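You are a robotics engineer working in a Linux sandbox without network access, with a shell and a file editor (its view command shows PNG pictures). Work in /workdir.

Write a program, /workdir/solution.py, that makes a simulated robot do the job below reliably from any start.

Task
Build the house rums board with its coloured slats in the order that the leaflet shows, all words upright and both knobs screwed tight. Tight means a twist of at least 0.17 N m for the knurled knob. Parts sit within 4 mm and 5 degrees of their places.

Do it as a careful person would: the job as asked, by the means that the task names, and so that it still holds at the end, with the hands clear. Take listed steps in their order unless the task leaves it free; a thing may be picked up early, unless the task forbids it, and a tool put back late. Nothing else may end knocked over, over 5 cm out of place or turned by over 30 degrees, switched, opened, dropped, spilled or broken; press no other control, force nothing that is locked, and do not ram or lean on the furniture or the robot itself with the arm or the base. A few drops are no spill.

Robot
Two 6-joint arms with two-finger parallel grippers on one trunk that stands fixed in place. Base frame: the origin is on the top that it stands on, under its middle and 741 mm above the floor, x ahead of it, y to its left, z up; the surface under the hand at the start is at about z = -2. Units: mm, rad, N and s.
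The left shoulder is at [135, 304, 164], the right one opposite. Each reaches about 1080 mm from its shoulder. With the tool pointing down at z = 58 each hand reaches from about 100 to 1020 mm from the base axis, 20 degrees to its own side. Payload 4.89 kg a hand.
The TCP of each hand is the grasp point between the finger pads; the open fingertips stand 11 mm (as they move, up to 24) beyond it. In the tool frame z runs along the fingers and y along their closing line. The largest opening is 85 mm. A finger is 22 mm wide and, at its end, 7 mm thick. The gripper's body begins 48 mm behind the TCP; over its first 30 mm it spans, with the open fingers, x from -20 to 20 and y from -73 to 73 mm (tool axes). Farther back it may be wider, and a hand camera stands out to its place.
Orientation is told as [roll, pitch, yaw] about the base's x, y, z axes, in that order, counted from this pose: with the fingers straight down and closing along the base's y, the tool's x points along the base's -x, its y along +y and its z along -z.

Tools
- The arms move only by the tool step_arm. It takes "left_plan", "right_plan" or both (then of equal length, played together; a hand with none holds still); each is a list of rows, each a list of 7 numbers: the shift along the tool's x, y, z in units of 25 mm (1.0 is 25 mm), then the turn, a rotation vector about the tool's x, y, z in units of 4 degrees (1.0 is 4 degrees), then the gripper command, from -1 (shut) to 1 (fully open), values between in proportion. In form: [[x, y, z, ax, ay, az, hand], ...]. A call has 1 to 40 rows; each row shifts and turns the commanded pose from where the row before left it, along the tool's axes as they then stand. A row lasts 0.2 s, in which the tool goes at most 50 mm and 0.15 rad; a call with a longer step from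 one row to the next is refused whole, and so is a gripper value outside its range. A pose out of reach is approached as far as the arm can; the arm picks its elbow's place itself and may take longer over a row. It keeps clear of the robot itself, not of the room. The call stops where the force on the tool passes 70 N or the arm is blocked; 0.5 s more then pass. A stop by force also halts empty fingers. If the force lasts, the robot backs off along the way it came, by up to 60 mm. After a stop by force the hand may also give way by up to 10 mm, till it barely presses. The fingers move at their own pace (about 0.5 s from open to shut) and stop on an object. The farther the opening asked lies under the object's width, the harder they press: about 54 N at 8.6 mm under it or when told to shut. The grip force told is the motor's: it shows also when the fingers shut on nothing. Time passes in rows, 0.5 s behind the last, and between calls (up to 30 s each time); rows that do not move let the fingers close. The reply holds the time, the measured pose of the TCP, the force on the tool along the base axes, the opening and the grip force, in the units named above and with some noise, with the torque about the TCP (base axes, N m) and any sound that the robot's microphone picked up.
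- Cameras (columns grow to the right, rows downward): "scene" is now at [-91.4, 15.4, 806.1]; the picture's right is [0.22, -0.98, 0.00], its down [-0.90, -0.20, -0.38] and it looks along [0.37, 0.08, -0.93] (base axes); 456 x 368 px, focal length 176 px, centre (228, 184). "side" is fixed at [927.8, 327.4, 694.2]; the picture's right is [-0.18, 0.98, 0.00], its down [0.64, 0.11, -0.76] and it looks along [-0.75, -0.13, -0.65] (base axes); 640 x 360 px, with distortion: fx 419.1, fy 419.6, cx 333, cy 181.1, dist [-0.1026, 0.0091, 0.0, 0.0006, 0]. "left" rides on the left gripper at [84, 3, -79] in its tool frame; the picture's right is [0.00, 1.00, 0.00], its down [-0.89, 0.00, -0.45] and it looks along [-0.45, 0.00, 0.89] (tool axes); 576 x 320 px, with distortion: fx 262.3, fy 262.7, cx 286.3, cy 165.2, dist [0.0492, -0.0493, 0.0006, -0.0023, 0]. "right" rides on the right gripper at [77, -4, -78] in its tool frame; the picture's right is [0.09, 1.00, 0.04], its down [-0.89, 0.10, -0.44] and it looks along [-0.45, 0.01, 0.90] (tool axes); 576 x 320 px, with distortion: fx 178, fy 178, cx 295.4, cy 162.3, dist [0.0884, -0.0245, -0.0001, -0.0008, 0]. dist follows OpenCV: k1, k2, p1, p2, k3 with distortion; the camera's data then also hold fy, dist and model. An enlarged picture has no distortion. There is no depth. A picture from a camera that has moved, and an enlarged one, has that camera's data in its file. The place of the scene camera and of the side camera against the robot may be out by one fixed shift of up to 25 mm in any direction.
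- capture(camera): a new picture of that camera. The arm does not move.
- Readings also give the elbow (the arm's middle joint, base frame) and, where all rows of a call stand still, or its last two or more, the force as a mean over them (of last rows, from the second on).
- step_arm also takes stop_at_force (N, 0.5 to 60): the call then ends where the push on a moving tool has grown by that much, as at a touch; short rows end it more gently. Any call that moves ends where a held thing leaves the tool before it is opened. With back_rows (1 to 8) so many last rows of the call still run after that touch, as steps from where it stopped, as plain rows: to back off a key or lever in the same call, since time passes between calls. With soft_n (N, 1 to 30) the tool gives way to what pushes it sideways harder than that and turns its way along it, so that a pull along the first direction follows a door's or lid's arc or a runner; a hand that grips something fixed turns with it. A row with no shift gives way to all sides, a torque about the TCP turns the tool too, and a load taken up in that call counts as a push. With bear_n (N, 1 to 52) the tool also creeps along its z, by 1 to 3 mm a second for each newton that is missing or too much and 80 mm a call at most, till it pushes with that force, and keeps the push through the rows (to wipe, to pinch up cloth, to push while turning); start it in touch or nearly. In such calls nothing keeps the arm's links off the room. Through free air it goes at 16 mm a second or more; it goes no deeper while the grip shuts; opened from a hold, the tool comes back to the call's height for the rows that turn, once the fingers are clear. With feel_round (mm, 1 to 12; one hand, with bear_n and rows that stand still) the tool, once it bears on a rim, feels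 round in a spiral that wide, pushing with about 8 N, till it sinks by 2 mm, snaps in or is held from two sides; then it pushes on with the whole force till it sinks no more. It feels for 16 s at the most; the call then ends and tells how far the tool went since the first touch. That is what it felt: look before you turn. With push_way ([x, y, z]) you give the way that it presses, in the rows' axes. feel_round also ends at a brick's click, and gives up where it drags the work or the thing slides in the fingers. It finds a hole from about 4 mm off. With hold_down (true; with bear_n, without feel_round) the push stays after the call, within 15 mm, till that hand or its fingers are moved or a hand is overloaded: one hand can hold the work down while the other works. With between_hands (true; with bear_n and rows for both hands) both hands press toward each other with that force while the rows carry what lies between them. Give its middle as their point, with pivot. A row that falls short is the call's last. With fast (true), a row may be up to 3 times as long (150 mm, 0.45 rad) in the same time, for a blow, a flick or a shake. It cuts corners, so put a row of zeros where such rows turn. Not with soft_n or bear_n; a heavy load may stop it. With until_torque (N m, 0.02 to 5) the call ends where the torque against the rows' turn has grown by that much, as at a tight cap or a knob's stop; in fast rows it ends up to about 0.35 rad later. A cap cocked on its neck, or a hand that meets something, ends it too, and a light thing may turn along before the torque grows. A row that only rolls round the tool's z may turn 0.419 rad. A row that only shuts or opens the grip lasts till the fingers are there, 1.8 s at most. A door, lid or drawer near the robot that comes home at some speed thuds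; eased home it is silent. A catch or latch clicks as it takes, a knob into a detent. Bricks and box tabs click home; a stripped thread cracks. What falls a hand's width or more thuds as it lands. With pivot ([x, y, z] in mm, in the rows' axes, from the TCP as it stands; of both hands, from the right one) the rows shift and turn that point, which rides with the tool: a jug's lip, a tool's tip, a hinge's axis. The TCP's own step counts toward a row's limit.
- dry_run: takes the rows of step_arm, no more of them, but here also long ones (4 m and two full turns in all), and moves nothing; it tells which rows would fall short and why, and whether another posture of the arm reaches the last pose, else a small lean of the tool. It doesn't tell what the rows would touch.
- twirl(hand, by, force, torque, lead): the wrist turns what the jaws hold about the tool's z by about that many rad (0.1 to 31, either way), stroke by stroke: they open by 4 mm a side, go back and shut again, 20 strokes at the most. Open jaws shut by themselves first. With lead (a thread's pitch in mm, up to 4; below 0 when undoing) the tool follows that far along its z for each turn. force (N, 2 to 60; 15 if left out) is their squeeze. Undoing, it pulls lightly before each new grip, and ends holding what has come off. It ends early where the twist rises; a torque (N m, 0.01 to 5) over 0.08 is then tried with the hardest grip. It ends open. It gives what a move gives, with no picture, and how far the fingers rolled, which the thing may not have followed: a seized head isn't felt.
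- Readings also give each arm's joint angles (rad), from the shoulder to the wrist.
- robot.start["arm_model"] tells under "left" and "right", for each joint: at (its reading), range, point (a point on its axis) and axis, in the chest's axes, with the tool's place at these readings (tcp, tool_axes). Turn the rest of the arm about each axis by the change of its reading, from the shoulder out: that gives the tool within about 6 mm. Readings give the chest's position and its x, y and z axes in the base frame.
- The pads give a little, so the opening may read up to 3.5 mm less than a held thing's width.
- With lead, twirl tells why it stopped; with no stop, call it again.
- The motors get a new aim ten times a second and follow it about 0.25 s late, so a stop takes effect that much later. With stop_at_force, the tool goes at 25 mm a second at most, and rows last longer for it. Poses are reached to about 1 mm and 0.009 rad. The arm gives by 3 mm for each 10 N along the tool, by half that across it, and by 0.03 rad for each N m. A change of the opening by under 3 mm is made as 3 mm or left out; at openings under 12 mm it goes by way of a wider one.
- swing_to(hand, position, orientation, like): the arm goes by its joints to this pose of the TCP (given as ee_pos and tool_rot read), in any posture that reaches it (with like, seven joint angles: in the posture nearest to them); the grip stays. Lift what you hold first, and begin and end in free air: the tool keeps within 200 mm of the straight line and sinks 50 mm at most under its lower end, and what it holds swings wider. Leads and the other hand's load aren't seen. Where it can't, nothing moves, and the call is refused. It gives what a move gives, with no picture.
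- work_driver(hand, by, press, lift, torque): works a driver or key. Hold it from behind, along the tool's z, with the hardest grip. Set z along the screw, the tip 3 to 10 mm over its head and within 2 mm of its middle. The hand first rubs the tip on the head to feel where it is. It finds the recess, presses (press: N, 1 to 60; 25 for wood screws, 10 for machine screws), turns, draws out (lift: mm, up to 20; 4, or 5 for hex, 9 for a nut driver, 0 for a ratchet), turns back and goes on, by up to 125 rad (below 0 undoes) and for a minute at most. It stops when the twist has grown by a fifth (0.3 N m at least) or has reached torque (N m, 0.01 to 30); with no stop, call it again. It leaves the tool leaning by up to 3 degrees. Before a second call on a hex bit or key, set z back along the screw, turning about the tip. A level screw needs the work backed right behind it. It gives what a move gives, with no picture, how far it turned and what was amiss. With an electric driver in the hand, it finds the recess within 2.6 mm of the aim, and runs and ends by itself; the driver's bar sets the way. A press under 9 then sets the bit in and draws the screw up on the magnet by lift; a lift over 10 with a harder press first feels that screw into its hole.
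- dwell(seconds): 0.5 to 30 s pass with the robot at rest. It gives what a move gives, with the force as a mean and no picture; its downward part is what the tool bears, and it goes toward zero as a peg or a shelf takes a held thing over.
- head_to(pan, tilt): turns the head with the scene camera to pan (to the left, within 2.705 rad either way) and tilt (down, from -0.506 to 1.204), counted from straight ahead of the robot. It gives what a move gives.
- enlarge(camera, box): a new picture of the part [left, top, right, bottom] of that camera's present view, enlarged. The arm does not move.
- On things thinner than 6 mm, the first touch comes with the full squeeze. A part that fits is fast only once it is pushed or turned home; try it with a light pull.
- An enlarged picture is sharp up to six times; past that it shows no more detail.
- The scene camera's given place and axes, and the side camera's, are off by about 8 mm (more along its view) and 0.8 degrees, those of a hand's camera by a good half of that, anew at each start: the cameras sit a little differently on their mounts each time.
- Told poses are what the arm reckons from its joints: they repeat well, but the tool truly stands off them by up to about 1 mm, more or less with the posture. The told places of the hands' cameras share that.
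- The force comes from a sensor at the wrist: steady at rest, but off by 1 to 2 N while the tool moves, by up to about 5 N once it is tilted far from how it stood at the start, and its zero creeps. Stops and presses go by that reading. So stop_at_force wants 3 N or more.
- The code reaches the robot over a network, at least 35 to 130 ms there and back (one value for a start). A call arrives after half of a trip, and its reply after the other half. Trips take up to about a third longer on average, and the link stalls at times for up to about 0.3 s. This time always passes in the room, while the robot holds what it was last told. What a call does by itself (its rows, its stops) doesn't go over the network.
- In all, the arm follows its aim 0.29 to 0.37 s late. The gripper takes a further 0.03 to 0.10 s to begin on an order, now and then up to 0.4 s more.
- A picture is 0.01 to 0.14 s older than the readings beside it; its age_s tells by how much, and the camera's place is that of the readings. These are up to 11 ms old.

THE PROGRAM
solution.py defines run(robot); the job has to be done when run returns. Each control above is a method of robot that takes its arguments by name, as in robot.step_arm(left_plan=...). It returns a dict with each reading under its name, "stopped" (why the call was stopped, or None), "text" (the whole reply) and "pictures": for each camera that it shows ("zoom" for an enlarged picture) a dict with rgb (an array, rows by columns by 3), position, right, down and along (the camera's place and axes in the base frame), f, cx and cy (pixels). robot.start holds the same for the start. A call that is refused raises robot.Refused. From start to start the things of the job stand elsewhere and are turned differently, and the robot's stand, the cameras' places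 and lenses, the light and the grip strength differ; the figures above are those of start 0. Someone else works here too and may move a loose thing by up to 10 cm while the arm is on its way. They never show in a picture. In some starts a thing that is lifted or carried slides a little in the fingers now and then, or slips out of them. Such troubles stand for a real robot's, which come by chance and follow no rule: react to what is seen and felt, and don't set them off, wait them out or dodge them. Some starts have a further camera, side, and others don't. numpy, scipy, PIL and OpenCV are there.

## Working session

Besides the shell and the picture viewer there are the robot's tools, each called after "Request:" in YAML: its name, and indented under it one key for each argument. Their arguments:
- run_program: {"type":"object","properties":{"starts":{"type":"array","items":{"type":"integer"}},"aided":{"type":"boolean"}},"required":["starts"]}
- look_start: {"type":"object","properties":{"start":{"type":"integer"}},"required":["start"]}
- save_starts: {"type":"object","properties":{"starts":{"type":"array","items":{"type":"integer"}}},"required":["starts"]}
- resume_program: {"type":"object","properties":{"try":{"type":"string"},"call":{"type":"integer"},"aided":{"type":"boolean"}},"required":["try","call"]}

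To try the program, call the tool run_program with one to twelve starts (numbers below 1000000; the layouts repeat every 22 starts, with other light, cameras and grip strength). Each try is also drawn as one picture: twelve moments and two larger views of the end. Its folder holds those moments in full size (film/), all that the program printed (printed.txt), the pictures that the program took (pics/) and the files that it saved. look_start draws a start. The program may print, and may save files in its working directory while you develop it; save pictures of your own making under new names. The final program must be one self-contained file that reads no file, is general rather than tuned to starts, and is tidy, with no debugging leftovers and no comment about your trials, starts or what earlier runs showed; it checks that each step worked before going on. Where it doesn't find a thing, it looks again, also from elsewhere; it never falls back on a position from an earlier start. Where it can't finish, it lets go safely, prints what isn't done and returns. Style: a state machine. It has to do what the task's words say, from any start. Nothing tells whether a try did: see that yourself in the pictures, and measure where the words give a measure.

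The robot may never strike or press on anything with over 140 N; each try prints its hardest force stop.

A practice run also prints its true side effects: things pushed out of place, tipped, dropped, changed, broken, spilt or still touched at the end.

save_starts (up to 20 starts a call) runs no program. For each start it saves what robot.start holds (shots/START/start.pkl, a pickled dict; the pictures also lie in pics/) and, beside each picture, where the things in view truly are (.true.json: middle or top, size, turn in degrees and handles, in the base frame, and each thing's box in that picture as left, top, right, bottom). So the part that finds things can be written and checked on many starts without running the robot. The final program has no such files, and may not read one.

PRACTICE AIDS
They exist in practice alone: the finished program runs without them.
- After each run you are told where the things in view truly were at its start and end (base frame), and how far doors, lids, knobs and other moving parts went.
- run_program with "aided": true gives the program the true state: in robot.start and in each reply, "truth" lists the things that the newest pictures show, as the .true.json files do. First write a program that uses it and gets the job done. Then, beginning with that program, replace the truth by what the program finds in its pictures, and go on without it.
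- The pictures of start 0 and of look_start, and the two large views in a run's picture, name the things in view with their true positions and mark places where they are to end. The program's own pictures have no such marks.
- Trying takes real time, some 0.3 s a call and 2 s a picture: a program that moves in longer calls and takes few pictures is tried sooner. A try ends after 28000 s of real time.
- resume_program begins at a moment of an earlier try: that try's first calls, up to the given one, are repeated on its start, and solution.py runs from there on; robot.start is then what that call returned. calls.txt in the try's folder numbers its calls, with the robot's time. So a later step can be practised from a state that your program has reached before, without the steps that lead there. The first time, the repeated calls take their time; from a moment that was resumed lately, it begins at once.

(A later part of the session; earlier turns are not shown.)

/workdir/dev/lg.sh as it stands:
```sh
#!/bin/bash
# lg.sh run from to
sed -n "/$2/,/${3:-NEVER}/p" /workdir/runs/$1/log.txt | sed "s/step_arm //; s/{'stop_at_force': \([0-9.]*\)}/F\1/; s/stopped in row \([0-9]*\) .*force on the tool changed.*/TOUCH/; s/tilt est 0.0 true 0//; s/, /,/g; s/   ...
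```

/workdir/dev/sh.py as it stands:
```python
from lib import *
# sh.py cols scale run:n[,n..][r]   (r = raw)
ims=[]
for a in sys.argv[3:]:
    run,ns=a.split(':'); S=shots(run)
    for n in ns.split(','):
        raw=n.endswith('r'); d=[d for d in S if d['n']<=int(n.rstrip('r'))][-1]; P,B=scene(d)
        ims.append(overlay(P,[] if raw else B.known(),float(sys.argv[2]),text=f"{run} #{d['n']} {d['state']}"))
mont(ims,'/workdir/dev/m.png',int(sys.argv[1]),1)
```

Request:
run_program:
  starts: [45,57,56,64,49,44,58,61,63,55,47,53]
  aided: true

```text
start 45: the program ran to its end; ended at 938 s after 425 calls; force stops 0; side effects: none; picture: runs/031_start45/film.png
truly, at the start (base frame, mm): board foot middle [309.0, 111.0, 12.0], turned 75.0 degrees; grooved post middle [245.0, -95.0, 108.0], turned 72.0 degrees; grooved post middle [311.0, -116.0, 108.0], turned 75.0 degrees; mint slat middle [222.0, 405.0, 13.0], turned 88.0 degrees; hibiscus slat middle [306.0, 402.0, 13.0], turned -92.0 degrees; coffee slat middle [264.0, 404.0, 13.0], turned 88.0 degrees; banana slat middle [179.0, 406.0, 13.0], turned 88.0 degrees; coconut slat middle [348.0, 401.0, 13.0], turned -92.0 degrees; title rail middle [110.0, 65.0, 6.0], turned 81.0 degrees; knurled knob middle [81.0, -204.0, 1.0], turned -178.0 degrees; knurled knob middle [285.0, -273.0, 1.0], turned 55.0 degrees; leaflet middle [553.0, 75.0, 115.0], turned -98.0 degrees; post block middle [278.0, -105.0, 9.0], turned -108.0 degrees
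truly, at the end (base frame, mm): board foot middle [297.0, 116.0, 12.0], turned 66.0 degrees; grooved post middle [331.0, 191.0, 108.0], turned -115.0 degrees; grooved post middle [263.0, 42.0, 108.0], turned 65.0 degrees; mint slat middle [297.0, 117.0, 46.0], turned 66.0 degrees; hibiscus slat middle [298.0, 117.0, 75.0], turned 66.0 degrees; coffee slat middle [297.0, 116.0, 104.0], turned -114.0 degrees; banana slat middle [297.0, 115.0, 133.0], turned 66.0 degrees; coconut slat middle [297.0, 116.0, 161.0], turned 66.0 degrees; title rail middle [298.0, 117.0, 192.0], turned 66.0 degrees; knurled knob middle [262.0, 38.0, 216.0], turned -103.0 degrees; knurled knob middle [333.0, 195.0, 216.0], turned 32.0 degrees
slat 1 other hand; slat 4 other hand; The board is built.
calls 425 t 938 real 1149 cpu 80

start 57: the program ran to its end; ended at 1082 s after 470 calls; force stops 0; side effects: none; picture: runs/031_start57/film.png
truly, at the start (base frame, mm): board foot middle [250.0, 52.0, 19.0], turned -88.0 degrees; grooved post middle [334.0, -143.0, 120.0], turned 56.0 degrees; grooved post middle [395.0, -184.0, 120.0], turned -124.0 degrees; hibiscus slat middle [224.0, 416.0, 20.0], turned 71.0 degrees; mint slat middle [182.0, 430.0, 20.0], turned 71.0 degrees; banana slat middle [267.0, 402.0, 20.0], turned 71.0 degrees; coconut slat middle [309.0, 388.0, 20.0], turned 71.0 degrees; coffee slat middle [351.0, 373.0, 20.0], turned 71.0 degrees; title rail middle [393.0, 69.0, 13.0], turned 61.0 degrees; knurled knob middle [125.0, -194.0, 8.0], turned -138.0 degrees; knurled knob middle [156.0, 56.0, 8.0], turned 99.0 degrees; leaflet middle [645.0, 57.0, 127.0], turned -86.0 degrees; post block middle [364.0, -164.0, 16.0], turned -124.0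 degrees
truly, at the end (base frame, mm): board foot middle [251.0, 52.0, 19.0], turned -89.0 degrees; grooved post middle [253.0, -35.0, 120.0], turned 91.0 degrees; grooved post middle [249.0, 139.0, 120.0], turned -89.0 degrees; hibiscus slat middle [251.0, 51.0, 56.0], turned -89.0 degrees; mint slat middle [251.0, 53.0, 86.0], turned -89.0 degrees; banana slat middle [250.0, 52.0, 116.0], turned -89.0 degrees; coconut slat middle [250.0, 53.0, 147.0], turned -89.0 degrees; coffee slat middle [250.0, 51.0, 177.0], turned -89.0 degrees; title rail middle [252.0, 52.0, 209.0], turned 91.0 degrees; knurled knob middle [253.0, -39.0, 234.0], turned -139.0 degrees; knurled knob middle [249.0, 143.0, 234.0], turned 37.0 degrees
slat 1 other hand; slat 2 other hand; slat 3 other hand; knob 2 table; The board is built.
calls 470 t 1082 real 1314 cpu 92

start 56: the program ran to its end; ended at 917 s after 390 calls; force stops 0; side effects: none; picture: runs/031_start56/film.png
truly, at the start (base frame, mm): board foot middle [288.0, -2.0, 15.0], turned 88.0 degrees; grooved post middle [384.0, -135.0, 110.0], turned -92.0 degrees; grooved post middle [452.0, -134.0, 110.0], turned -89.0 degrees; hibiscus slat middle [267.0, 242.0, 16.0], turned 85.0 degrees; mint slat middle [184.0, 249.0, 16.0], turned 85.0 degrees; banana slat middle [350.0, 235.0, 16.0], turned 85.0 degrees; coconut slat middle [309.0, 239.0, 16.0], turned -95.0 degrees; coffee slat middle [226.0, 245.0, 16.0], turned -95.0 degrees; title rail middle [139.0, 30.0, 10.0], turned 80.0 degrees; knurled knob middle [463.0, 46.0, 4.0], turned -67.0 degrees; knurled knob middle [357.0, -244.0, 4.0], turned -140.0 degrees; leaflet middle [638.0, -25.0, 128.0], turned -96.0 degrees; post block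 middle [418.0, -134.0, 13.0], turned -89.0 degrees
truly, at the end (base frame, mm): board foot middle [270.0, -2.0, 15.0], turned 98.0 degrees; grooved post middle [281.0, -82.0, 110.0], turned 98.0 degrees; grooved post middle [258.0, 79.0, 110.0], turned -83.0 degrees; hibiscus slat middle [270.0, -4.0, 49.0], turned 98.0 degrees; mint slat middle [270.0, -3.0, 78.0], turned 98.0 degrees; banana slat middle [270.0, -3.0, 106.0], turned 98.0 degrees; coconut slat middle [270.0, -2.0, 134.0], turned -82.0 degrees; coffee slat middle [269.0, -1.0, 163.0], turned -82.0 degrees; title rail middle [269.0, -2.0, 193.0], turned 98.0 degrees; knurled knob middle [258.0, 82.0, 217.0], turned -172.0 degrees; knurled knob middle [281.0, -86.0, 216.0], turned 176.0 degrees
The board is built.
calls 390 t 917 real 1135 cpu 75

start 64: the program ran to its end; ended at 900 s after 426 calls; force stops 0; side effects: none; picture: runs/031_start64/film.png
truly, at the start (base frame, mm): board foot middle [212.0, -18.0, 15.0], turned -90.0 degrees; grooved post middle [185.0, -223.0, 111.0], turned 97.0 degrees; grooved post middle [254.0, -215.0, 111.0], turned -83.0 degrees; mint slat middle [312.0, 314.0, 16.0], turned -48.0 degrees; coffee slat middle [281.0, 286.0, 16.0], turned -48.0 degrees; coconut slat middle [375.0, 372.0, 16.0], turned 132.0 degrees; banana slat middle [343.0, 343.0, 16.0], turned -48.0 degrees; hibiscus slat middle [250.0, 257.0, 16.0], turned -48.0 degrees; title rail middle [4.0, 173.0, 9.0], turned 71.0 degrees; knurled knob middle [367.0, -242.0, 4.0], turned -124.0 degrees; knurled knob middle [91.0, 9.0, 4.0], turned 127.0 degrees; leaflet middle [551.0, 26.0, 129.0], turned -100.0 degrees
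truly, at the end (base frame, mm): board foot middle [211.0, -18.0, 15.0], turned -90.0 degrees; grooved post middle [212.0, 64.0, 112.0], turned -90.0 degrees; grooved post middle [212.0, -101.0, 111.0], turned 89.0 degrees; mint slat middle [211.0, -18.0, 50.0], turned -90.0 degrees; coffee slat middle [211.0, -17.0, 78.0], turned -90.0 degrees; coconut slat middle [211.0, -17.0, 107.0], turned 90.0 degrees; banana slat middle [212.0, -17.0, 136.0], turned -90.0 degrees; hibiscus slat middle [212.0, -19.0, 165.0], turned -90.0 degrees; title rail middle [212.0, -19.0, 196.0], turned 91.0 degrees; knurled knob middle [212.0, 68.0, 220.0], turned -74.0 degrees; knurled knob middle [212.0, -105.0, 219.0], turned -146.0 degrees
rail table; The board is built.
calls 426 t 900 real 1064 cpu 87

start 49: the program ran to its end; ended at 812 s after 472 calls; force stops 0; side effects: none; picture: runs/031_start49/film.png
truly, at the start (base frame, mm): board foot middle [170.0, 25.0, 17.0], turned -93.0 degrees; grooved post middle [346.0, -120.0, 118.0], turned 49.0 degrees; grooved post middle [401.0, -167.0, 118.0], turned -131.0 degrees; banana slat middle [289.0, 303.0, 18.0], turned 97.0 degrees; coffee slat middle [333.0, 308.0, 18.0], turned 97.0 degrees; coconut slat middle [201.0, 293.0, 18.0], turned 97.0 degrees; hibiscus slat middle [245.0, 298.0, 18.0], turned 97.0 degrees; mint slat middle [377.0, 313.0, 18.0], turned 97.0 degrees; title rail middle [402.0, 44.0, 11.0], turned -101.0 degrees; knurled knob middle [213.0, -367.0, 5.0], turned 69.0 degrees; knurled knob middle [347.0, -299.0, 5.0], turned 84.0 degrees; leaflet middle [632.0, -58.0, 123.0], turned -92.0 degrees; post block middle [373.0, -143.0, 14.0], turned -131.0 degrees
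truly, at the end (base frame, mm): board foot middle [170.0, 25.0, 17.0], turned -93.0 degrees; grooved post middle [175.0, 111.0, 118.0], turned -93.0 degrees; grooved post middle [165.0, -61.0, 118.0], turned 87.0 degrees; banana slat middle [171.0, 26.0, 53.0], turned 87.0 degrees; coffee slat middle [170.0, 26.0, 83.0], turned 87.0 degrees; coconut slat middle [170.0, 26.0, 113.0], turned 87.0 degrees; hibiscus slat middle [170.0, 26.0, 144.0], turned 87.0 degrees; mint slat middle [170.0, 26.0, 174.0], turned 87.0 degrees; title rail middle [170.0, 24.0, 206.0], turned -93.0 degrees; knurled knob middle [310.0, 19.0, 8.0], turned -90.0 degrees; knurled knob middle [347.0, -299.0, 5.0], turned 84.0 degrees
knob 1 table; 314 approach knob 1 Setback: the left arm: stopped in row 36 (left hand): the arm was blocked (forearm on something outside); the commanded pose is now the measured one
knob 1 table; 369 screw knob 1 Setback: the knob is not where it should be
knob 1 table; 410 make_room knob 1 Setback: no arm can take the knob to its place
426 make_room knob 1 Setback: no arm can take the knob to its place
440 make_room knob 1 Setback: no arm can take the knob to its place
454 make_room knob 1 Setback: no arm can take the knob to its place
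468 make_room knob 1 Setback: no arm can take the knob to its place
Not done: knob 1, knob 2.
calls 472 t 812 real 885 cpu 133

start 44: the program ran to its end; ended at 910 s after 398 calls; force stops 0; side effects: none; picture: runs/031_start44/film.png
truly, at the start (base frame, mm): board foot middle [329.0, 148.0, 18.0], turned 171.0 degrees; grooved post middle [304.0, -142.0, 112.0], turned 79.0 degrees; grooved post middle [371.0, -155.0, 112.0], turned -101.0 degrees; banana slat middle [323.0, 397.0, 19.0], turned -82.0 degrees; coffee slat middle [447.0, 414.0, 19.0], turned 98.0 degrees; coconut slat middle [488.0, 420.0, 19.0], turned 98.0 degrees; mint slat middle [364.0, 402.0, 19.0], turned -82.0 degrees; hibiscus slat middle [405.0, 408.0, 19.0], turned 98.0 degrees; title rail middle [33.0, 135.0, 12.0], turned 149.0 degrees; knurled knob middle [462.0, -12.0, 7.0], turned -138.0 degrees; knurled knob middle [215.0, 26.0, 7.0], turned -76.0 degrees; slat block middle [405.0, 408.0, 5.0], turned -82.0 degrees; leaflet middle [658.0, 135.0, 133.0], turned -91.0 degrees; post block middle [338.0, -148.0, 15.0], turned -101.0 degrees
truly, at the end (base frame, mm): board foot middle [328.0, 148.0, 18.0], turned 169.0 degrees; grooved post middle [408.0, 134.0, 112.0], turned 169.0 degrees; grooved post middle [249.0, 164.0, 112.0], turned -11.0 degrees; banana slat middle [329.0, 148.0, 52.0], turned 169.0 degrees; coffee slat middle [329.0, 148.0, 80.0], turned -11.0 degrees; coconut slat middle [329.0, 149.0, 108.0], turned -11.0 degrees; mint slat middle [328.0, 149.0, 136.0], turned 169.0 degrees; hibiscus slat middle [328.0, 149.0, 164.0], turned -11.0 degrees; title rail middle [328.0, 151.0, 195.0], turned 169.0 degrees; knurled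 knob middle [412.0, 134.0, 218.0], turned -47.0 degrees; knurled knob middle [245.0, 166.0, 218.0], turned -76.0 degrees
The board is built.
calls 398 t 910 real 1132 cpu 75

start 58: the program ran to its end; ended at 985 s after 435 calls; force stops 0; side effects: none; picture: runs/031_start58/film.png
truly, at the start (base frame, mm): board foot middle [365.0, 153.0, 15.0], turned -138.0 degrees; grooved post middle [242.0, -140.0, 110.0], turned 64.0 degrees; grooved post middle [304.0, -169.0, 110.0], turned -116.0 degrees; mint slat middle [438.0, 419.0, 15.0], turned 65.0 degrees; hibiscus slat middle [323.0, 472.0, 15.0], turned -115.0 degrees; coconut slat middle [400.0, 437.0, 15.0], turned 65.0 degrees; banana slat middle [476.0, 401.0, 15.0], turned 65.0 degrees; coffee slat middle [362.0, 455.0, 15.0], turned -115.0 degrees; title rail middle [100.0, 205.0, 9.0], turned -112.0 degrees; knurled knob middle [504.0, -88.0, 4.0], turned -116.0 degrees; knurled knob middle [457.0, -27.0, 4.0], turned 40.0 degrees; leaflet middle [658.0, 12.0, 138.0], turned -95.0 degrees; post block middle [273.0, -154.0, 12.0], turned -116.0 degrees
truly, at the end (base frame, mm): board foot middle [365.0, 153.0, 15.0], turned -139.0 degrees; grooved post middle [427.0, 207.0, 110.0], turned -139.0 degrees; grooved post middle [304.0, 99.0, 110.0], turned 41.0 degrees; mint slat middle [366.0, 153.0, 49.0], turned 42.0 degrees; hibiscus slat middle [365.0, 153.0, 77.0], turned -138.0 degrees; coconut slat middle [364.0, 152.0, 106.0], turned 42.0 degrees; banana slat middle [365.0, 152.0, 135.0], turned 42.0 degrees; coffee slat middle [365.0, 153.0, 163.0], turned -138.0 degrees; title rail middle [366.0, 153.0, 194.0], turned -138.0 degrees; knurled knob middle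 [430.0, 209.0, 217.0], turned -103.0 degrees; knurled knob middle [302.0, 96.0, 217.0], turned 19.0 degrees
290 offer rail Setback: the right arm: stopped in row 12 (right hand): the held thing left the tool; the commanded pose is now the measured one
DROP rail from [262. 175. 299.] [([208.0, 192.0, 9.0], -122.0, 0)]
380 approach knob 2 Setback: the left arm: out of reach
The board is built.
calls 435 t 985 real 1210 cpu 94

start 61: the program ran to its end; ended at 840 s after 393 calls; force stops 0; side effects: none; picture: runs/031_start61/film.png
truly, at the start (base frame, mm): board foot middle [337.0, 99.0, 13.0], turned -158.0 degrees; grooved post middle [263.0, -118.0, 107.0], turned 89.0 degrees; grooved post middle [331.0, -120.0, 107.0], turned 91.0 degrees; mint slat middle [288.0, 357.0, 14.0], turned -100.0 degrees; hibiscus slat middle [247.0, 364.0, 14.0], turned -100.0 degrees; coffee slat middle [369.0, 342.0, 14.0], turned 80.0 degrees; banana slat middle [329.0, 349.0, 14.0], turned 80.0 degrees; coconut slat middle [410.0, 334.0, 14.0], turned 80.0 degrees; title rail middle [92.0, 108.0, 7.0], turned -83.0 degrees; knurled knob middle [400.0, -92.0, 2.0], turned -59.0 degrees; knurled knob middle [135.0, -86.0, 2.0], turned -61.0 degrees; leaflet middle [613.0, 242.0, 131.0], turned -88.0 degrees; post block middle [297.0, -119.0, 10.0], turned -91.0 degrees; slat block middle [329.0, 349.0, 1.0], turned -100.0 degrees
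truly, at the end (base frame, mm): board foot middle [337.0, 99.0, 13.0], turned -158.0 degrees; grooved post middle [412.0, 129.0, 107.0], turned -159.0 degrees; grooved post middle [262.0, 69.0, 107.0], turned 22.0 degrees; mint slat middle [336.0, 99.0, 47.0], turned -158.0 degrees; hibiscus slat middle [339.0, 100.0, 75.0], turned 21.0 degrees; coffee slat middle [338.0, 100.0, 103.0], turned 21.0 degrees; banana slat middle [338.0, 100.0, 132.0], turned 21.0 degrees; coconut slat middle [336.0, 99.0, 160.0], turned 21.0 degrees; title rail middle [337.0, 99.0, 190.0], turned 21.0 degrees; knurled knob middle [416.0, 130.0, 213.0], turned -124.0 degrees; knurled knob middle [258.0, 68.0, 213.0], turned -133.0 degrees
The board is built.
calls 393 t 840 real 1030 cpu 75

start 63: the program ran to its end; ended at 1074 s after 459 calls; force stops 0; side effects: none; picture: runs/031_start63/film.png
truly, at the start (base frame, mm): board foot middle [350.0, -138.0, 13.0], turned 121.0 degrees; grooved post middle [315.0, -372.0, 115.0], turned 110.0 degrees; grooved post middle [384.0, -346.0, 115.0], turned -70.0 degrees; hibiscus slat middle [145.0, 144.0, 14.0], turned 93.0 degrees; mint slat middle [280.0, 151.0, 14.0], turned 93.0 degrees; banana slat middle [325.0, 153.0, 14.0], turned 93.0 degrees; coconut slat middle [190.0, 146.0, 14.0], turned -87.0 degrees; coffee slat middle [235.0, 149.0, 14.0], turned -87.0 degrees; title rail middle [185.0, -141.0, 7.0], turned -84.0 degrees; knurled knob middle [117.0, -238.0, 1.0], turned 21.0 degrees; knurled knob middle [199.0, -417.0, 1.0], turned -12.0 degrees; leaflet middle [622.0, -156.0, 118.0], turned -91.0 degrees; post block middle [349.0, -359.0, 10.0], turned -70.0 degrees
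truly, at the end (base frame, mm): board foot middle [350.0, -138.0, 13.0], turned 121.0 degrees; grooved post middle [306.0, -63.0, 115.0], turned -60.0 degrees; grooved post middle [394.0, -213.0, 115.0], turned 120.0 degrees; hibiscus slat middle [349.0, -136.0, 50.0], turned -59.0 degrees; mint slat middle [349.0, -136.0, 80.0], turned -59.0 degrees; banana slat middle [350.0, -139.0, 111.0], turned 121.0 degrees; coconut slat middle [349.0, -137.0, 141.0], turned 121.0 degrees; coffee slat middle [350.0, -137.0, 172.0], turned 120.0 degrees; title rail middle [351.0, -138.0, 205.0], turned -59.0 degrees; knurled knob middle [304.0, -60.0, 230.0], turned 121.0 degrees; knurled knob middle [396.0, -217.0, 230.0], turned 145.0 degrees
330 offer knob 1 Setback: the left arm: stopped in row 10 (left hand): the held thing left the tool; the commanded pose is now the measured one
DROP knob from [ 176. -205.  292.] [([76.0, -220.0, 1.0], -28.0, 0), ([199.0, -417.0, 1.0], -12.0, 0)]
knob 2 table; The board is built.
calls 459 t 1074 real 1243 cpu 91

start 55: the program ran to its end; ended at 254 s after 114 calls; force stops 0; side effects: none; picture: runs/031_start55/film.png
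truly, at the start (base frame, mm): board foot middle [286.0, 76.0, 14.0], turned -177.0 degrees; grooved post middle [223.0, -247.0, 113.0], turned 90.0 degrees; grooved post middle [295.0, -247.0, 113.0], turned -90.0 degrees; coffee slat middle [122.0, 250.0, 15.0], turned -74.0 degrees; hibiscus slat middle [164.0, 262.0, 15.0], turned 106.0 degrees; coconut slat middle [249.0, 286.0, 15.0], turned 106.0 degrees; mint slat middle [80.0, 238.0, 15.0], turned 106.0 degrees; banana slat middle [206.0, 274.0, 15.0], turned -74.0 degrees; title rail middle [159.0, -83.0, 8.0], turned 161.0 degrees; knurled knob middle [231.0, -152.0, 2.0], turned -103.0 degrees; knurled knob middle [106.0, -206.0, 2.0], turned 148.0 degrees; leaflet middle [551.0, -3.0, 130.0], turned -84.0 degrees
truly, at the end (base frame, mm): board foot middle [286.0, 76.0, 14.0], turned -177.0 degrees; grooved post middle [223.0, -247.0, 113.0], turned 90.0 degrees; grooved post middle [295.0, -247.0, 113.0], turned -90.0 degrees; coffee slat middle [122.0, 250.0, 15.0], turned -74.0 degrees; hibiscus slat middle [164.0, 262.0, 15.0], turned 106.0 degrees; coconut slat middle [249.0, 286.0, 15.0], turned 106.0 degrees; mint slat middle [80.0, 238.0, 15.0], turned 106.0 degrees; banana slat middle [206.0, 274.0, 15.0], turned -74.0 degrees; title rail middle [159.0, -83.0, 8.0], turned 161.0 degrees; knurled knob middle [231.0, -152.0, 2.0], turned -103.0 degrees; knurled knob middle [106.0, -206.0, 2.0], turned 148.0 degrees
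15 calibrate_hand Setback: the foot is not where it was
27 calibrate_hand Setback: the foot is not where it was
39 calibrate_hand Setback: the foot is not where it was
51 calibrate_hand Setback: the foot is not where it was
63 calibrate_hand Setback: the foot is not where it was
75 calibrate_hand Setback: the foot is not where it was
87 calibrate_hand Setback: the foot is not where it was
99 calibrate_hand Setback: the foot is not where it was
111 calibrate_hand Setback: the foot is not where it was
Not done: all of the board.
calls 114 t 254 real 342 cpu 79

start 47: the program ran to its end; ended at 842 s after 396 calls; force stops 0; side effects: none; picture: runs/031_start47/film.png
truly, at the start (base frame, mm): board foot middle [396.0, 71.0, 17.0], turned 41.0 degrees; grooved post middle [309.0, -211.0, 112.0], turned 116.0 degrees; grooved post middle [371.0, -180.0, 112.0], turned -64.0 degrees; mint slat middle [382.0, 378.0, 18.0], turned 78.0 degrees; hibiscus slat middle [341.0, 386.0, 18.0], turned 78.0 degrees; coconut slat middle [464.0, 360.0, 18.0], turned 78.0 degrees; banana slat middle [423.0, 369.0, 18.0], turned -102.0 degrees; coffee slat middle [300.0, 395.0, 18.0], turned -102.0 degrees; title rail middle [123.0, 186.0, 11.0], turned 93.0 degrees; knurled knob middle [215.0, -58.0, 6.0], turned -175.0 degrees; knurled knob middle [287.0, -61.0, 6.0], turned -150.0 degrees; leaflet middle [659.0, 167.0, 121.0], turned -87.0 degrees; slat block middle [382.0, 378.0, 4.0], turned -102.0 degrees; post block middle [340.0, -195.0, 14.0], turned -64.0 degrees
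truly, at the end (base frame, mm): board foot middle [396.0, 71.0, 17.0], turned 41.0 degrees; grooved post middle [335.0, 18.0, 112.0], turned 41.0 degrees; grooved post middle [457.0, 125.0, 112.0], turned -140.0 degrees; mint slat middle [396.0, 71.0, 51.0], turned 41.0 degrees; hibiscus slat middle [396.0, 72.0, 80.0], turned 41.0 degrees; coconut slat middle [395.0, 71.0, 108.0], turned 41.0 degrees; banana slat middle [396.0, 71.0, 136.0], turned -139.0 degrees; coffee slat middle [395.0, 71.0, 165.0], turned -139.0 degrees; title rail middle [396.0, 72.0, 195.0], turned 41.0 degrees; knurled knob middle [332.0, 15.0, 219.0], turned 68.0 degrees; knurled knob middle [460.0, 128.0, 219.0], turned 4.0 degrees
The board is built.
calls 396 t 842 real 995 cpu 76

start 53: the program ran to its end; ended at 925 s after 419 calls; force stops 0; side effects: none; picture: runs/031_start53/film.png
truly, at the start (base frame, mm): board foot middle [358.0, 0.0, 13.0], turned 77.0 degrees; grooved post middle [339.0, -280.0, 107.0], turned 132.0 degrees; grooved post middle [389.0, -235.0, 107.0], turned -48.0 degrees; banana slat middle [217.0, 220.0, 14.0], turned 81.0 degrees; coffee slat middle [135.0, 233.0, 14.0], turned -99.0 degrees; coconut slat middle [94.0, 239.0, 14.0], turned -99.0 degrees; mint slat middle [53.0, 246.0, 14.0], turned 81.0 degrees; hibiscus slat middle [176.0, 226.0, 14.0], turned -99.0 degrees; title rail middle [167.0, 7.0, 7.0], turned -46.0 degrees; knurled knob middle [121.0, -243.0, 2.0], turned -10.0 degrees; knurled knob middle [356.0, -160.0, 2.0], turned -149.0 degrees; leaflet middle [621.0, 0.0, 118.0], turned -84.0 degrees; post block middle [364.0, -258.0, 10.0], turned -48.0 degrees
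truly, at the end (base frame, mm): board foot middle [357.0, 0.0, 13.0], turned 76.0 degrees; grooved post middle [338.0, -78.0, 107.0], turned 76.0 degrees; grooved post middle [377.0, 78.0, 107.0], turned -104.0 degrees; banana slat middle [358.0, 2.0, 47.0], turned 76.0 degrees; coffee slat middle [358.0, 2.0, 75.0], turned -104.0 degrees; coconut slat middle [357.0, -1.0, 103.0], turned -104.0 degrees; mint slat middle [357.0, 0.0, 131.0], turned 76.0 degrees; hibiscus slat middle [357.0, 1.0, 159.0], turned -104.0 degrees; title rail middle [357.0, 0.0, 190.0], turned -104.0 degrees; knurled knob middle [338.0, -82.0, 213.0], turned 37.0 degrees; knurled knob middle [378.0, 81.0, 213.0], turned -152.0 degrees
slat 4 table; The board is built.
calls 419 t 925 real 1178 cpu 87
```

```bash
cd /workdir; W=170 bash dev/lg.sh 031_start55 "find_foot" "recover" | head -16; W=230 bash dev/lg.sh 031_start49 "locate knob 1 call 30" "make_room" | grep -v "^ search\|^ refine \(foot\|slat\|post\)\|== locate\|== choose\|None$" | head -75; grep -B4 "out of reach" runs/031_start58/log.txt | sed "s/step_arm //; s/, /,/g; s/  */ /g" | cut -c1-260
```

```text
== find_foot call 3 t 0
 #4 r [-128.7,-283.5,659.5] [0.0,-0.002,1.899] [0.0,0.0,0.5] [0.02,0.03,-0.01] 85.2
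 #5 l [-128.1,282.9,660.3] [0.0,0.0,-1.899] [0.2,-0.5,-0.8] [0.06,0.05,0.0] 85.2
 search foot 0.46 moved [266.3 80.4 -0.] [0. 0. 6.] ERR [-19.1 6.4 5.1] yaw 3.0 boar
 refine foot 0.86 moved [11.9 -3. 0.] [0. 0. -3.1] ERR [-7.4 3. 7.3] yaw -0.1 boar
 search foot 0.57 moved [8.2 0.4 0.] [0. 0. -0.3] ERR [0.8 3.5 6.5] yaw -0.4 boar
 refine foot 0.57 moved [-0.1 0.2 0.] [0. 0. 0.1] ERR [0.7 3.7 6.5] yaw -0.3 boar
 search foot 0.61 moved [-11.8 -0.1 0.] [0. 0. 0.1] ERR [-11.1 3.6 8.] yaw -0.2 boar
 refine foot 0.86 moved [3.8 -0.6 0.] [0. 0. 0.1] ERR [-7.3 3. 7.3] yaw -0.1 boar
 find foot 1.00 moved [0. 0. -0.] [0. 0. 0.] ERR [-7.3 3. 7.3] yaw -0.1 boar
 find post block 1.00 moved [254. -250.2 0.] [0. 0. -89.] 
== calibrate_hand call 13 t 16
 #14 r [279.0,77.8,300.0] [-0.004,0.003,-1.456] [0.4,0.4,0.5] [-0.02,0.07,0.01] 85.2
 search foot 0.39 moved [16.2 -0.9 0.] [0. 0. 0.] ERR [9. 2.1 7.3] yaw -0.1 boar
 refine foot 0.44 moved [-2.4 -0.7 -7.9] [0. 0. 0.2] ERR [6.6 1.4 -0.6] yaw 0.2 boar
!! Setback('the foot is not where it was')
 #310 r [-128.1,-283.9,660.2] [-0.004,-0.002,1.899] [0.8,-0.2,0.6] [0.05,0.14,0.03] 85.2
 #311 dry_run l left hand would fall short: row 29 (row 29: the arm would meet the robot's body; short by 14.0 mm and 0.0 rad; no clear posture reaches the last pose from here; it does w
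 plan table cpu 1.7 left at [0. 11.4 28.8] x [0. 0.9 -0.5] z [0. -0.5 -0.9] seat [440. -20. -3.4] polar [-0.6 429. 74. -0.5 -0.1 -0.2]
== approach knob 1 call 313 t 452
 #314 l [211.0,-323.2,118.4] [0.0,-0.517,-1.573] [0.4,-0.8,-1.5] [-0.01,0.07,-0.02] 44.4 the left forearm leant on something,up to 39 N hardest press of base,trunk or arm so far: 32 N stops so far: 1
!! Setback('the left arm: stopped in row 36 (left hand): the arm was blocked (forearm on something outside); the commanded pose is now the measured one')
== recover knob 1 call 314 t 461
 #315 l [211.6,-286.3,183.8] [0.0,-0.519,-1.573] [0.2,-0.9,-1.2] [0.03,0.04,0.0] 44.4 hardest press of base,trunk or arm so far: 32 N stops so far: 1
== survey knob 1 call 315 t 464
 #316 l [-128.3,282.7,660.9] [0.003,0.001,-1.897] [0.4,-0.8,-0.2] [0.12,0.08,0.0] 44.4 hardest press of base,trunk or arm so far: 32 N stops so far: 1
 refine knob 0.81 moved [-0.7 0.8 0.] [0. 0. -0.1] ERR [-2.8 2. -1.3] yaw -69.1 knur
 refine knob 0.81 moved [-1. 0.7 0.] [0. 0. 0.] ERR [-2.3 0.7 -1.3] yaw -83.9 knur
 plan table cpu 1.4 left at [0. 6.7 28.5] x [0. 1. -0.3] z [0. -0.3 -1.] seat [440. -20. -3.4] polar [-0.6 494.4 97.9 -0.3 -0. -0.2]
== approach knob 1 call 323 t 470
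 #324 l [209.0,-338.6,96.7] [0.002,-0.262,-1.574] [0.2,-1.0,-0.3] [0.13,0.07,0.01] 44.4 hardest press of base,trunk or arm so far: 32 N stops so far: 1
 refine knob 0.67 moved [2.6 1.4 0.] [0. 0. -0.1] ERR [-0.2 3.4 -1.3] yaw -69.2 knur
 refine knob 0.86 moved [0.2 -2.6 0.] [0. 0. -0.] ERR [-0. 0.8 -1.3] yaw -69.2 knur
== grasp knob 1 call 326 t 479
 #327 l F5 [211.8,-359.6,24.3] [0.002,-0.262,-1.574] [0.8,-0.4,-0.1] [0.05,0.14,-0.02] 44.4 hardest press of base,trunk or arm so far: 32 N stops so far: 1
 refine knob 0.77 moved [-0. -0.3 0.] [0. 0. 0.2] ERR [-0. 0.5 -1.3] yaw -69.0 knur
 refine knob 0.79 moved [-0.1 0.3 0.] [0. 0. -0.] ERR [-0.1 0.8 -1.3] yaw -69.0 knur
 #330 l [211.8,-359.6,24.7] [0.002,-0.262,-1.574] [0.1,-0.5,0.5] [0.05,0.08,0.01] 24.8 hardest press of base,trunk or arm so far: 32 N stops so far: 1
 #331 l [211.7,-360.0,60.6] [0.002,-0.262,-1.574] [0.5,-0.8,-1.3] [0.07,0.1,0.0] 24.8 hardest press of base,trunk or arm so far: 32 N stops so far: 1
== carry knob 1 call 331 t 487
== set_down knob 1 call 331 t 487
 #332 l [435.4,-16.2,93.8] [-0.002,-0.258,-0.787] [0.4,-0.4,-0.2] [0.06,0.1,0.02] 24.8 hardest press of base,trunk or arm so far: 32 N stops so far: 1
 inhand knob ['0.62','0.00'] moved [-0. -0. -0.1] [-0. -0. -0.] ERR [0. 0.1 -1.3] yaw -69.1 tilt est 0.3 true 0 knur
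 #335 l [435.4,-16.3,94.4] [-0.002,-0.258,-0.787] [0.7,-0.6,-0.8] [0.07,0.12,0.01] 24.8 hardest press of base,trunk or arm so far: 32 N stops so far: 1
 #336 l F4 [435.4,-15.5,24.7] [-0.002,-0.258,-0.787] [1.0,-1.2,0.5] [0.13,0.16,0.01] 24.8 hardest press of base,trunk or arm so far: 32 N stops so far: 1 TOUCH
 #337 l [434.4,-14.7,24.4] [-0.002,-0.258,-0.787] [0.3,-0.6,-0.6] [0.06,0.06,0.02] 43.6 hardest press of base,trunk or arm so far: 32 N stops so far: 1
 #338 l [420.7,-1.4,96.9] [-0.002,-0.26,-0.787] [0.5,-1.2,-0.7] [0.15,0.08,0.02] 43.6 hardest press of base,trunk or arm so far: 32 N stops so far: 1
== examine knob 1 call 338 t 502
 #340 l [439.8,55.5,178.6] [-0.004,-0.398,-1.569] [0.3,-0.9,-0.7] [0.1,0.07,0.0] 85.2 hardest press of base,trunk or arm so far: 32 N stops so far: 1
 #343 l [402.5,-84.4,178.3] [0.0,-0.401,1.053] [-0.2,-0.5,1.0] [0.01,0.03,0.0] 85.2 hardest press of base,trunk or arm so far: 32 N stops so far: 1
 identify knob 1.00 moved [0.4 -0.4 0.] [0. 0. -38.3] ERR [0.6 -0. -1.3] yaw 72.7 knur
 plan board cpu 0.3 left at [0. 0. 26.5] x [-1. 0. 0.] z [0. 0. -1.] seat [165.1 -65.1 221.5] polar [-1.1 477.8 329.1 0. 0. 0.]
== approach knob 1 call 347 t 513
 #348 l [441.1,-20.1,97.8] [0.002,-0.004,0.117] [0.1,-0.6,-0.1] [0.09,0.04,0.02] 44.8 hardest press of base,trunk or arm so far: 32 N stops so far: 1
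 refine knob 0.91 moved [-0.1 -0.1 0.] [0. -0. -0.] ERR [0.5 -0.1 -1.3] yaw 72.7 knur
== grasp knob 1 call 349 t 524
 #350 l F5 [440.3,-20.0,23.1] [0.002,-0.004,0.117] [0.4,-0.6,0.1] [0.08,0.09,0.02] 44.8 hardest press of base,trunk or arm so far: 32 N stops so far: 1
 refine knob 0.81 moved [0. -0.2 0.] [0. -0. -0.] ERR [0.5 -0.3 -1.3] yaw 72.6 knur
 #352 l [440.5,-20.0,23.3] [0.0,-0.004,0.117] [-0.6,-0.8,-0.4] [0.14,-0.05,0.02] 24.8 hardest press of base,trunk or arm so far: 32 N stops so far: 1
 #353 l [440.4,-19.8,59.0] [0.0,-0.004,0.117] [0.7,-1.0,-0.8] [0.14,0.15,0.0] 24.8 hardest press of base,trunk or arm so far: 32 N stops so far: 1
== carry knob 1 call 353 t 531
== offer knob 1 call 353 t 531
 #355 l [213.2,-36.7,289.2] [0.0,-0.002,-1.045] [1.4,-1.0,-0.9] [0.14,0.22,0.03] 24.8 hardest press of base,trunk or arm so far: 32 N stops so far: 1
 inhand knob ['0.62','0.55'] moved [0. -0. -0.6] [0. -0. -0.] ERR [-0.1 0.3 -2.] yaw 72.1 tilt est 0.1 true 0 knur
 #358 l [166.4,-64.4,289.9] [0.0,-0.002,-1.045] [0.7,-0.7,-0.5] [0.1,0.15,0.01] 24.8 hardest press of base,trunk or arm so far: 32 N stops so far: 1
== gauge knob 1 call 358 t 537
 #359 l [168.0,-24.1,289.4] [0.0,-0.004,-1.045] [0.3,-1.0,-0.7] [0.14,0.07,0.02] 24.8 hardest press of base,trunk or arm so far: 32 N stops so far: 1
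 #360 l F5 [168.8,-24.3,253.0] [0.0,-0.002,-1.045] [0.2,-0.9,-0.4] [0.13,0.05,0.02] 24.8 hardest press of base,trunk or arm so far: 32 N stops so far: 1
 #361 l F4 [167.7,-24.3,248.8] [0.0,-0.002,-1.045] [0.4,-1.3,0.6] [0.19,0.06,0.01] 24.8 hardest press of base,trunk or arm so far: 32 N stops so far: 1 TOUCH
 #362 l [167.7,-24.5,286.6] [0.0,-0.002,-1.045] [0.6,-1.2,-1.0] [0.17,0.1,0.0] 24.8 hardest press of base,trunk or arm so far: 32 N stops so far: 1
== align knob 1 call 362 t 543
 #363 l F5 [166.3,-64.7,286.5] [0.0,-0.002,-1.045] [0.4,-0.6,-0.6] [0.08,0.09,0.02] 24.8 hardest press of base,trunk or arm so far: 32 N stops so far: 1
 confirm ['0.73','0.77']
 inhand knob ['0.63','0.72','0.12'] moved [3.4 0.1 0.] [0. -0. 0.] ERR [4.2 -0.1 -5.7] yaw 75.1 tilt est 0.1 true 0 knur
== insert knob 1 call 366 t 546
 #367 l F5 [163.5,-61.8,262.2] [0.0,-0.002,-1.045] [0.5,-0.9,-0.7] [0.14,0.09,0.03] 24.8 hardest press of base,trunk or arm so far: 32 N stops so far: 1
 #368 l F4 [163.7,-62.6,255.9] [0.0,-0.002,-1.045] [0.6,-0.3,0.7] [0.04,0.12,0.02] 24.8 hardest press of base,trunk or arm so far: 32 N stops so far: 1 TOUCH
== screw knob 1 call 368 t 549
 #369 twirl l {'by': 20,'lead': 1.0,'torque': 0.15} [163.8,-63.1,255.2] [0.0,0.0,-0.529] [1.1,-0.8,0.3] [0.11,0.17,0.01] 0.0 heard: thud hardest press of base,trunk or arm so far: 32 N stops so far: 1
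!! Setback('the knob is not where it should be')
== recover knob 1 call 369 t 570
 #370 l [163.8,-63.1,255.1] [0.0,0.0,-0.529] [1.2,-0.7,0.1] [0.11,0.2,0.02] 18.8 hardest press of base,trunk or arm so far: 32 N stops so far: 1
 #371 l [163.4,-62.5,330.3] [0.0,0.0,-0.529] [0.7,-0.9,-0.4] [0.13,0.11,0.0] 18.8 hardest press of base,trunk or arm so far: 32 N stops so far: 1
== survey knob 1 call 371 t 574
 #372 l [-127.5,284.8,660.4] [0.0,-0.002,-1.899] [0.9,-0.7,-0.2] [0.1,0.15,0.01] 18.8 hardest press of base,trunk or arm so far: 32 N stops so far: 1
 refine knob 0.80 moved [0.8 0.1 0.] [0. 0. -0.] ERR [-1.6 0.8 -1.3] yaw -84.0 knur
 find knob 1.00 moved [-30.7 -195. -234.6] [-5.7 -5.8 59.8] ERR [-0.3 0.9 -3.8] yaw 46.1 tilt est 7.6 true 180 knur
== examine knob 1 call 377 t 579
 #379 r [-91.7,-116.4,175.4] [0.002,-0.401,-0.262] [-1.2,0.1,1.0] [-0.03,-0.09,0.04] 85.2 hardest press of base,trunk or arm so far: 32 N stops so far: 1
 #381 r [-127.9,-284.1,660.2] [0.004,0.0,1.904] [0.3,-0.2,0.7] [0.03,0.05,0.01] 85.2 hardest press of base,trunk or arm so far: 32 N stops so far: 1
 #383 l [52.6,-154.3,175.9] [-0.003,-0.405,2.883] [0.0,-1.6,0.3] [0.22,-0.01,-0.06] 84.8 hardest press of base,trunk or arm so far: 32 N stops so far: 1
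 #377 r [-128.9,-283.4,659.9] [-0.005,-0.002,1.895] [-0.1,0.5,-0.2] [-0.08,-0.02,-0.01] 85.2
 plan board cpu 0.4 left at [ 0. 0. 26.5] x [-1. 0. 0.] z [ 0. 0. -1.] seat [429.9 209.5 208.2] polar [ -0.2 404. 315.6 0. 0. 0.2]
== approach knob 2 call 379 t 730
 #380 l [506.5,-84.5,93.8] [0.003,0.0,0.001] [-0.7,0.8,0.7] [-0.1,-0.11,0.0] 43.1
!! Setback('the left arm: out of reach')
```

```bash
cd /workdir/dev; python3 sh.py 2 0.9 031_start55:10,15 031_start49:322,376
```

```text
(no output)
```

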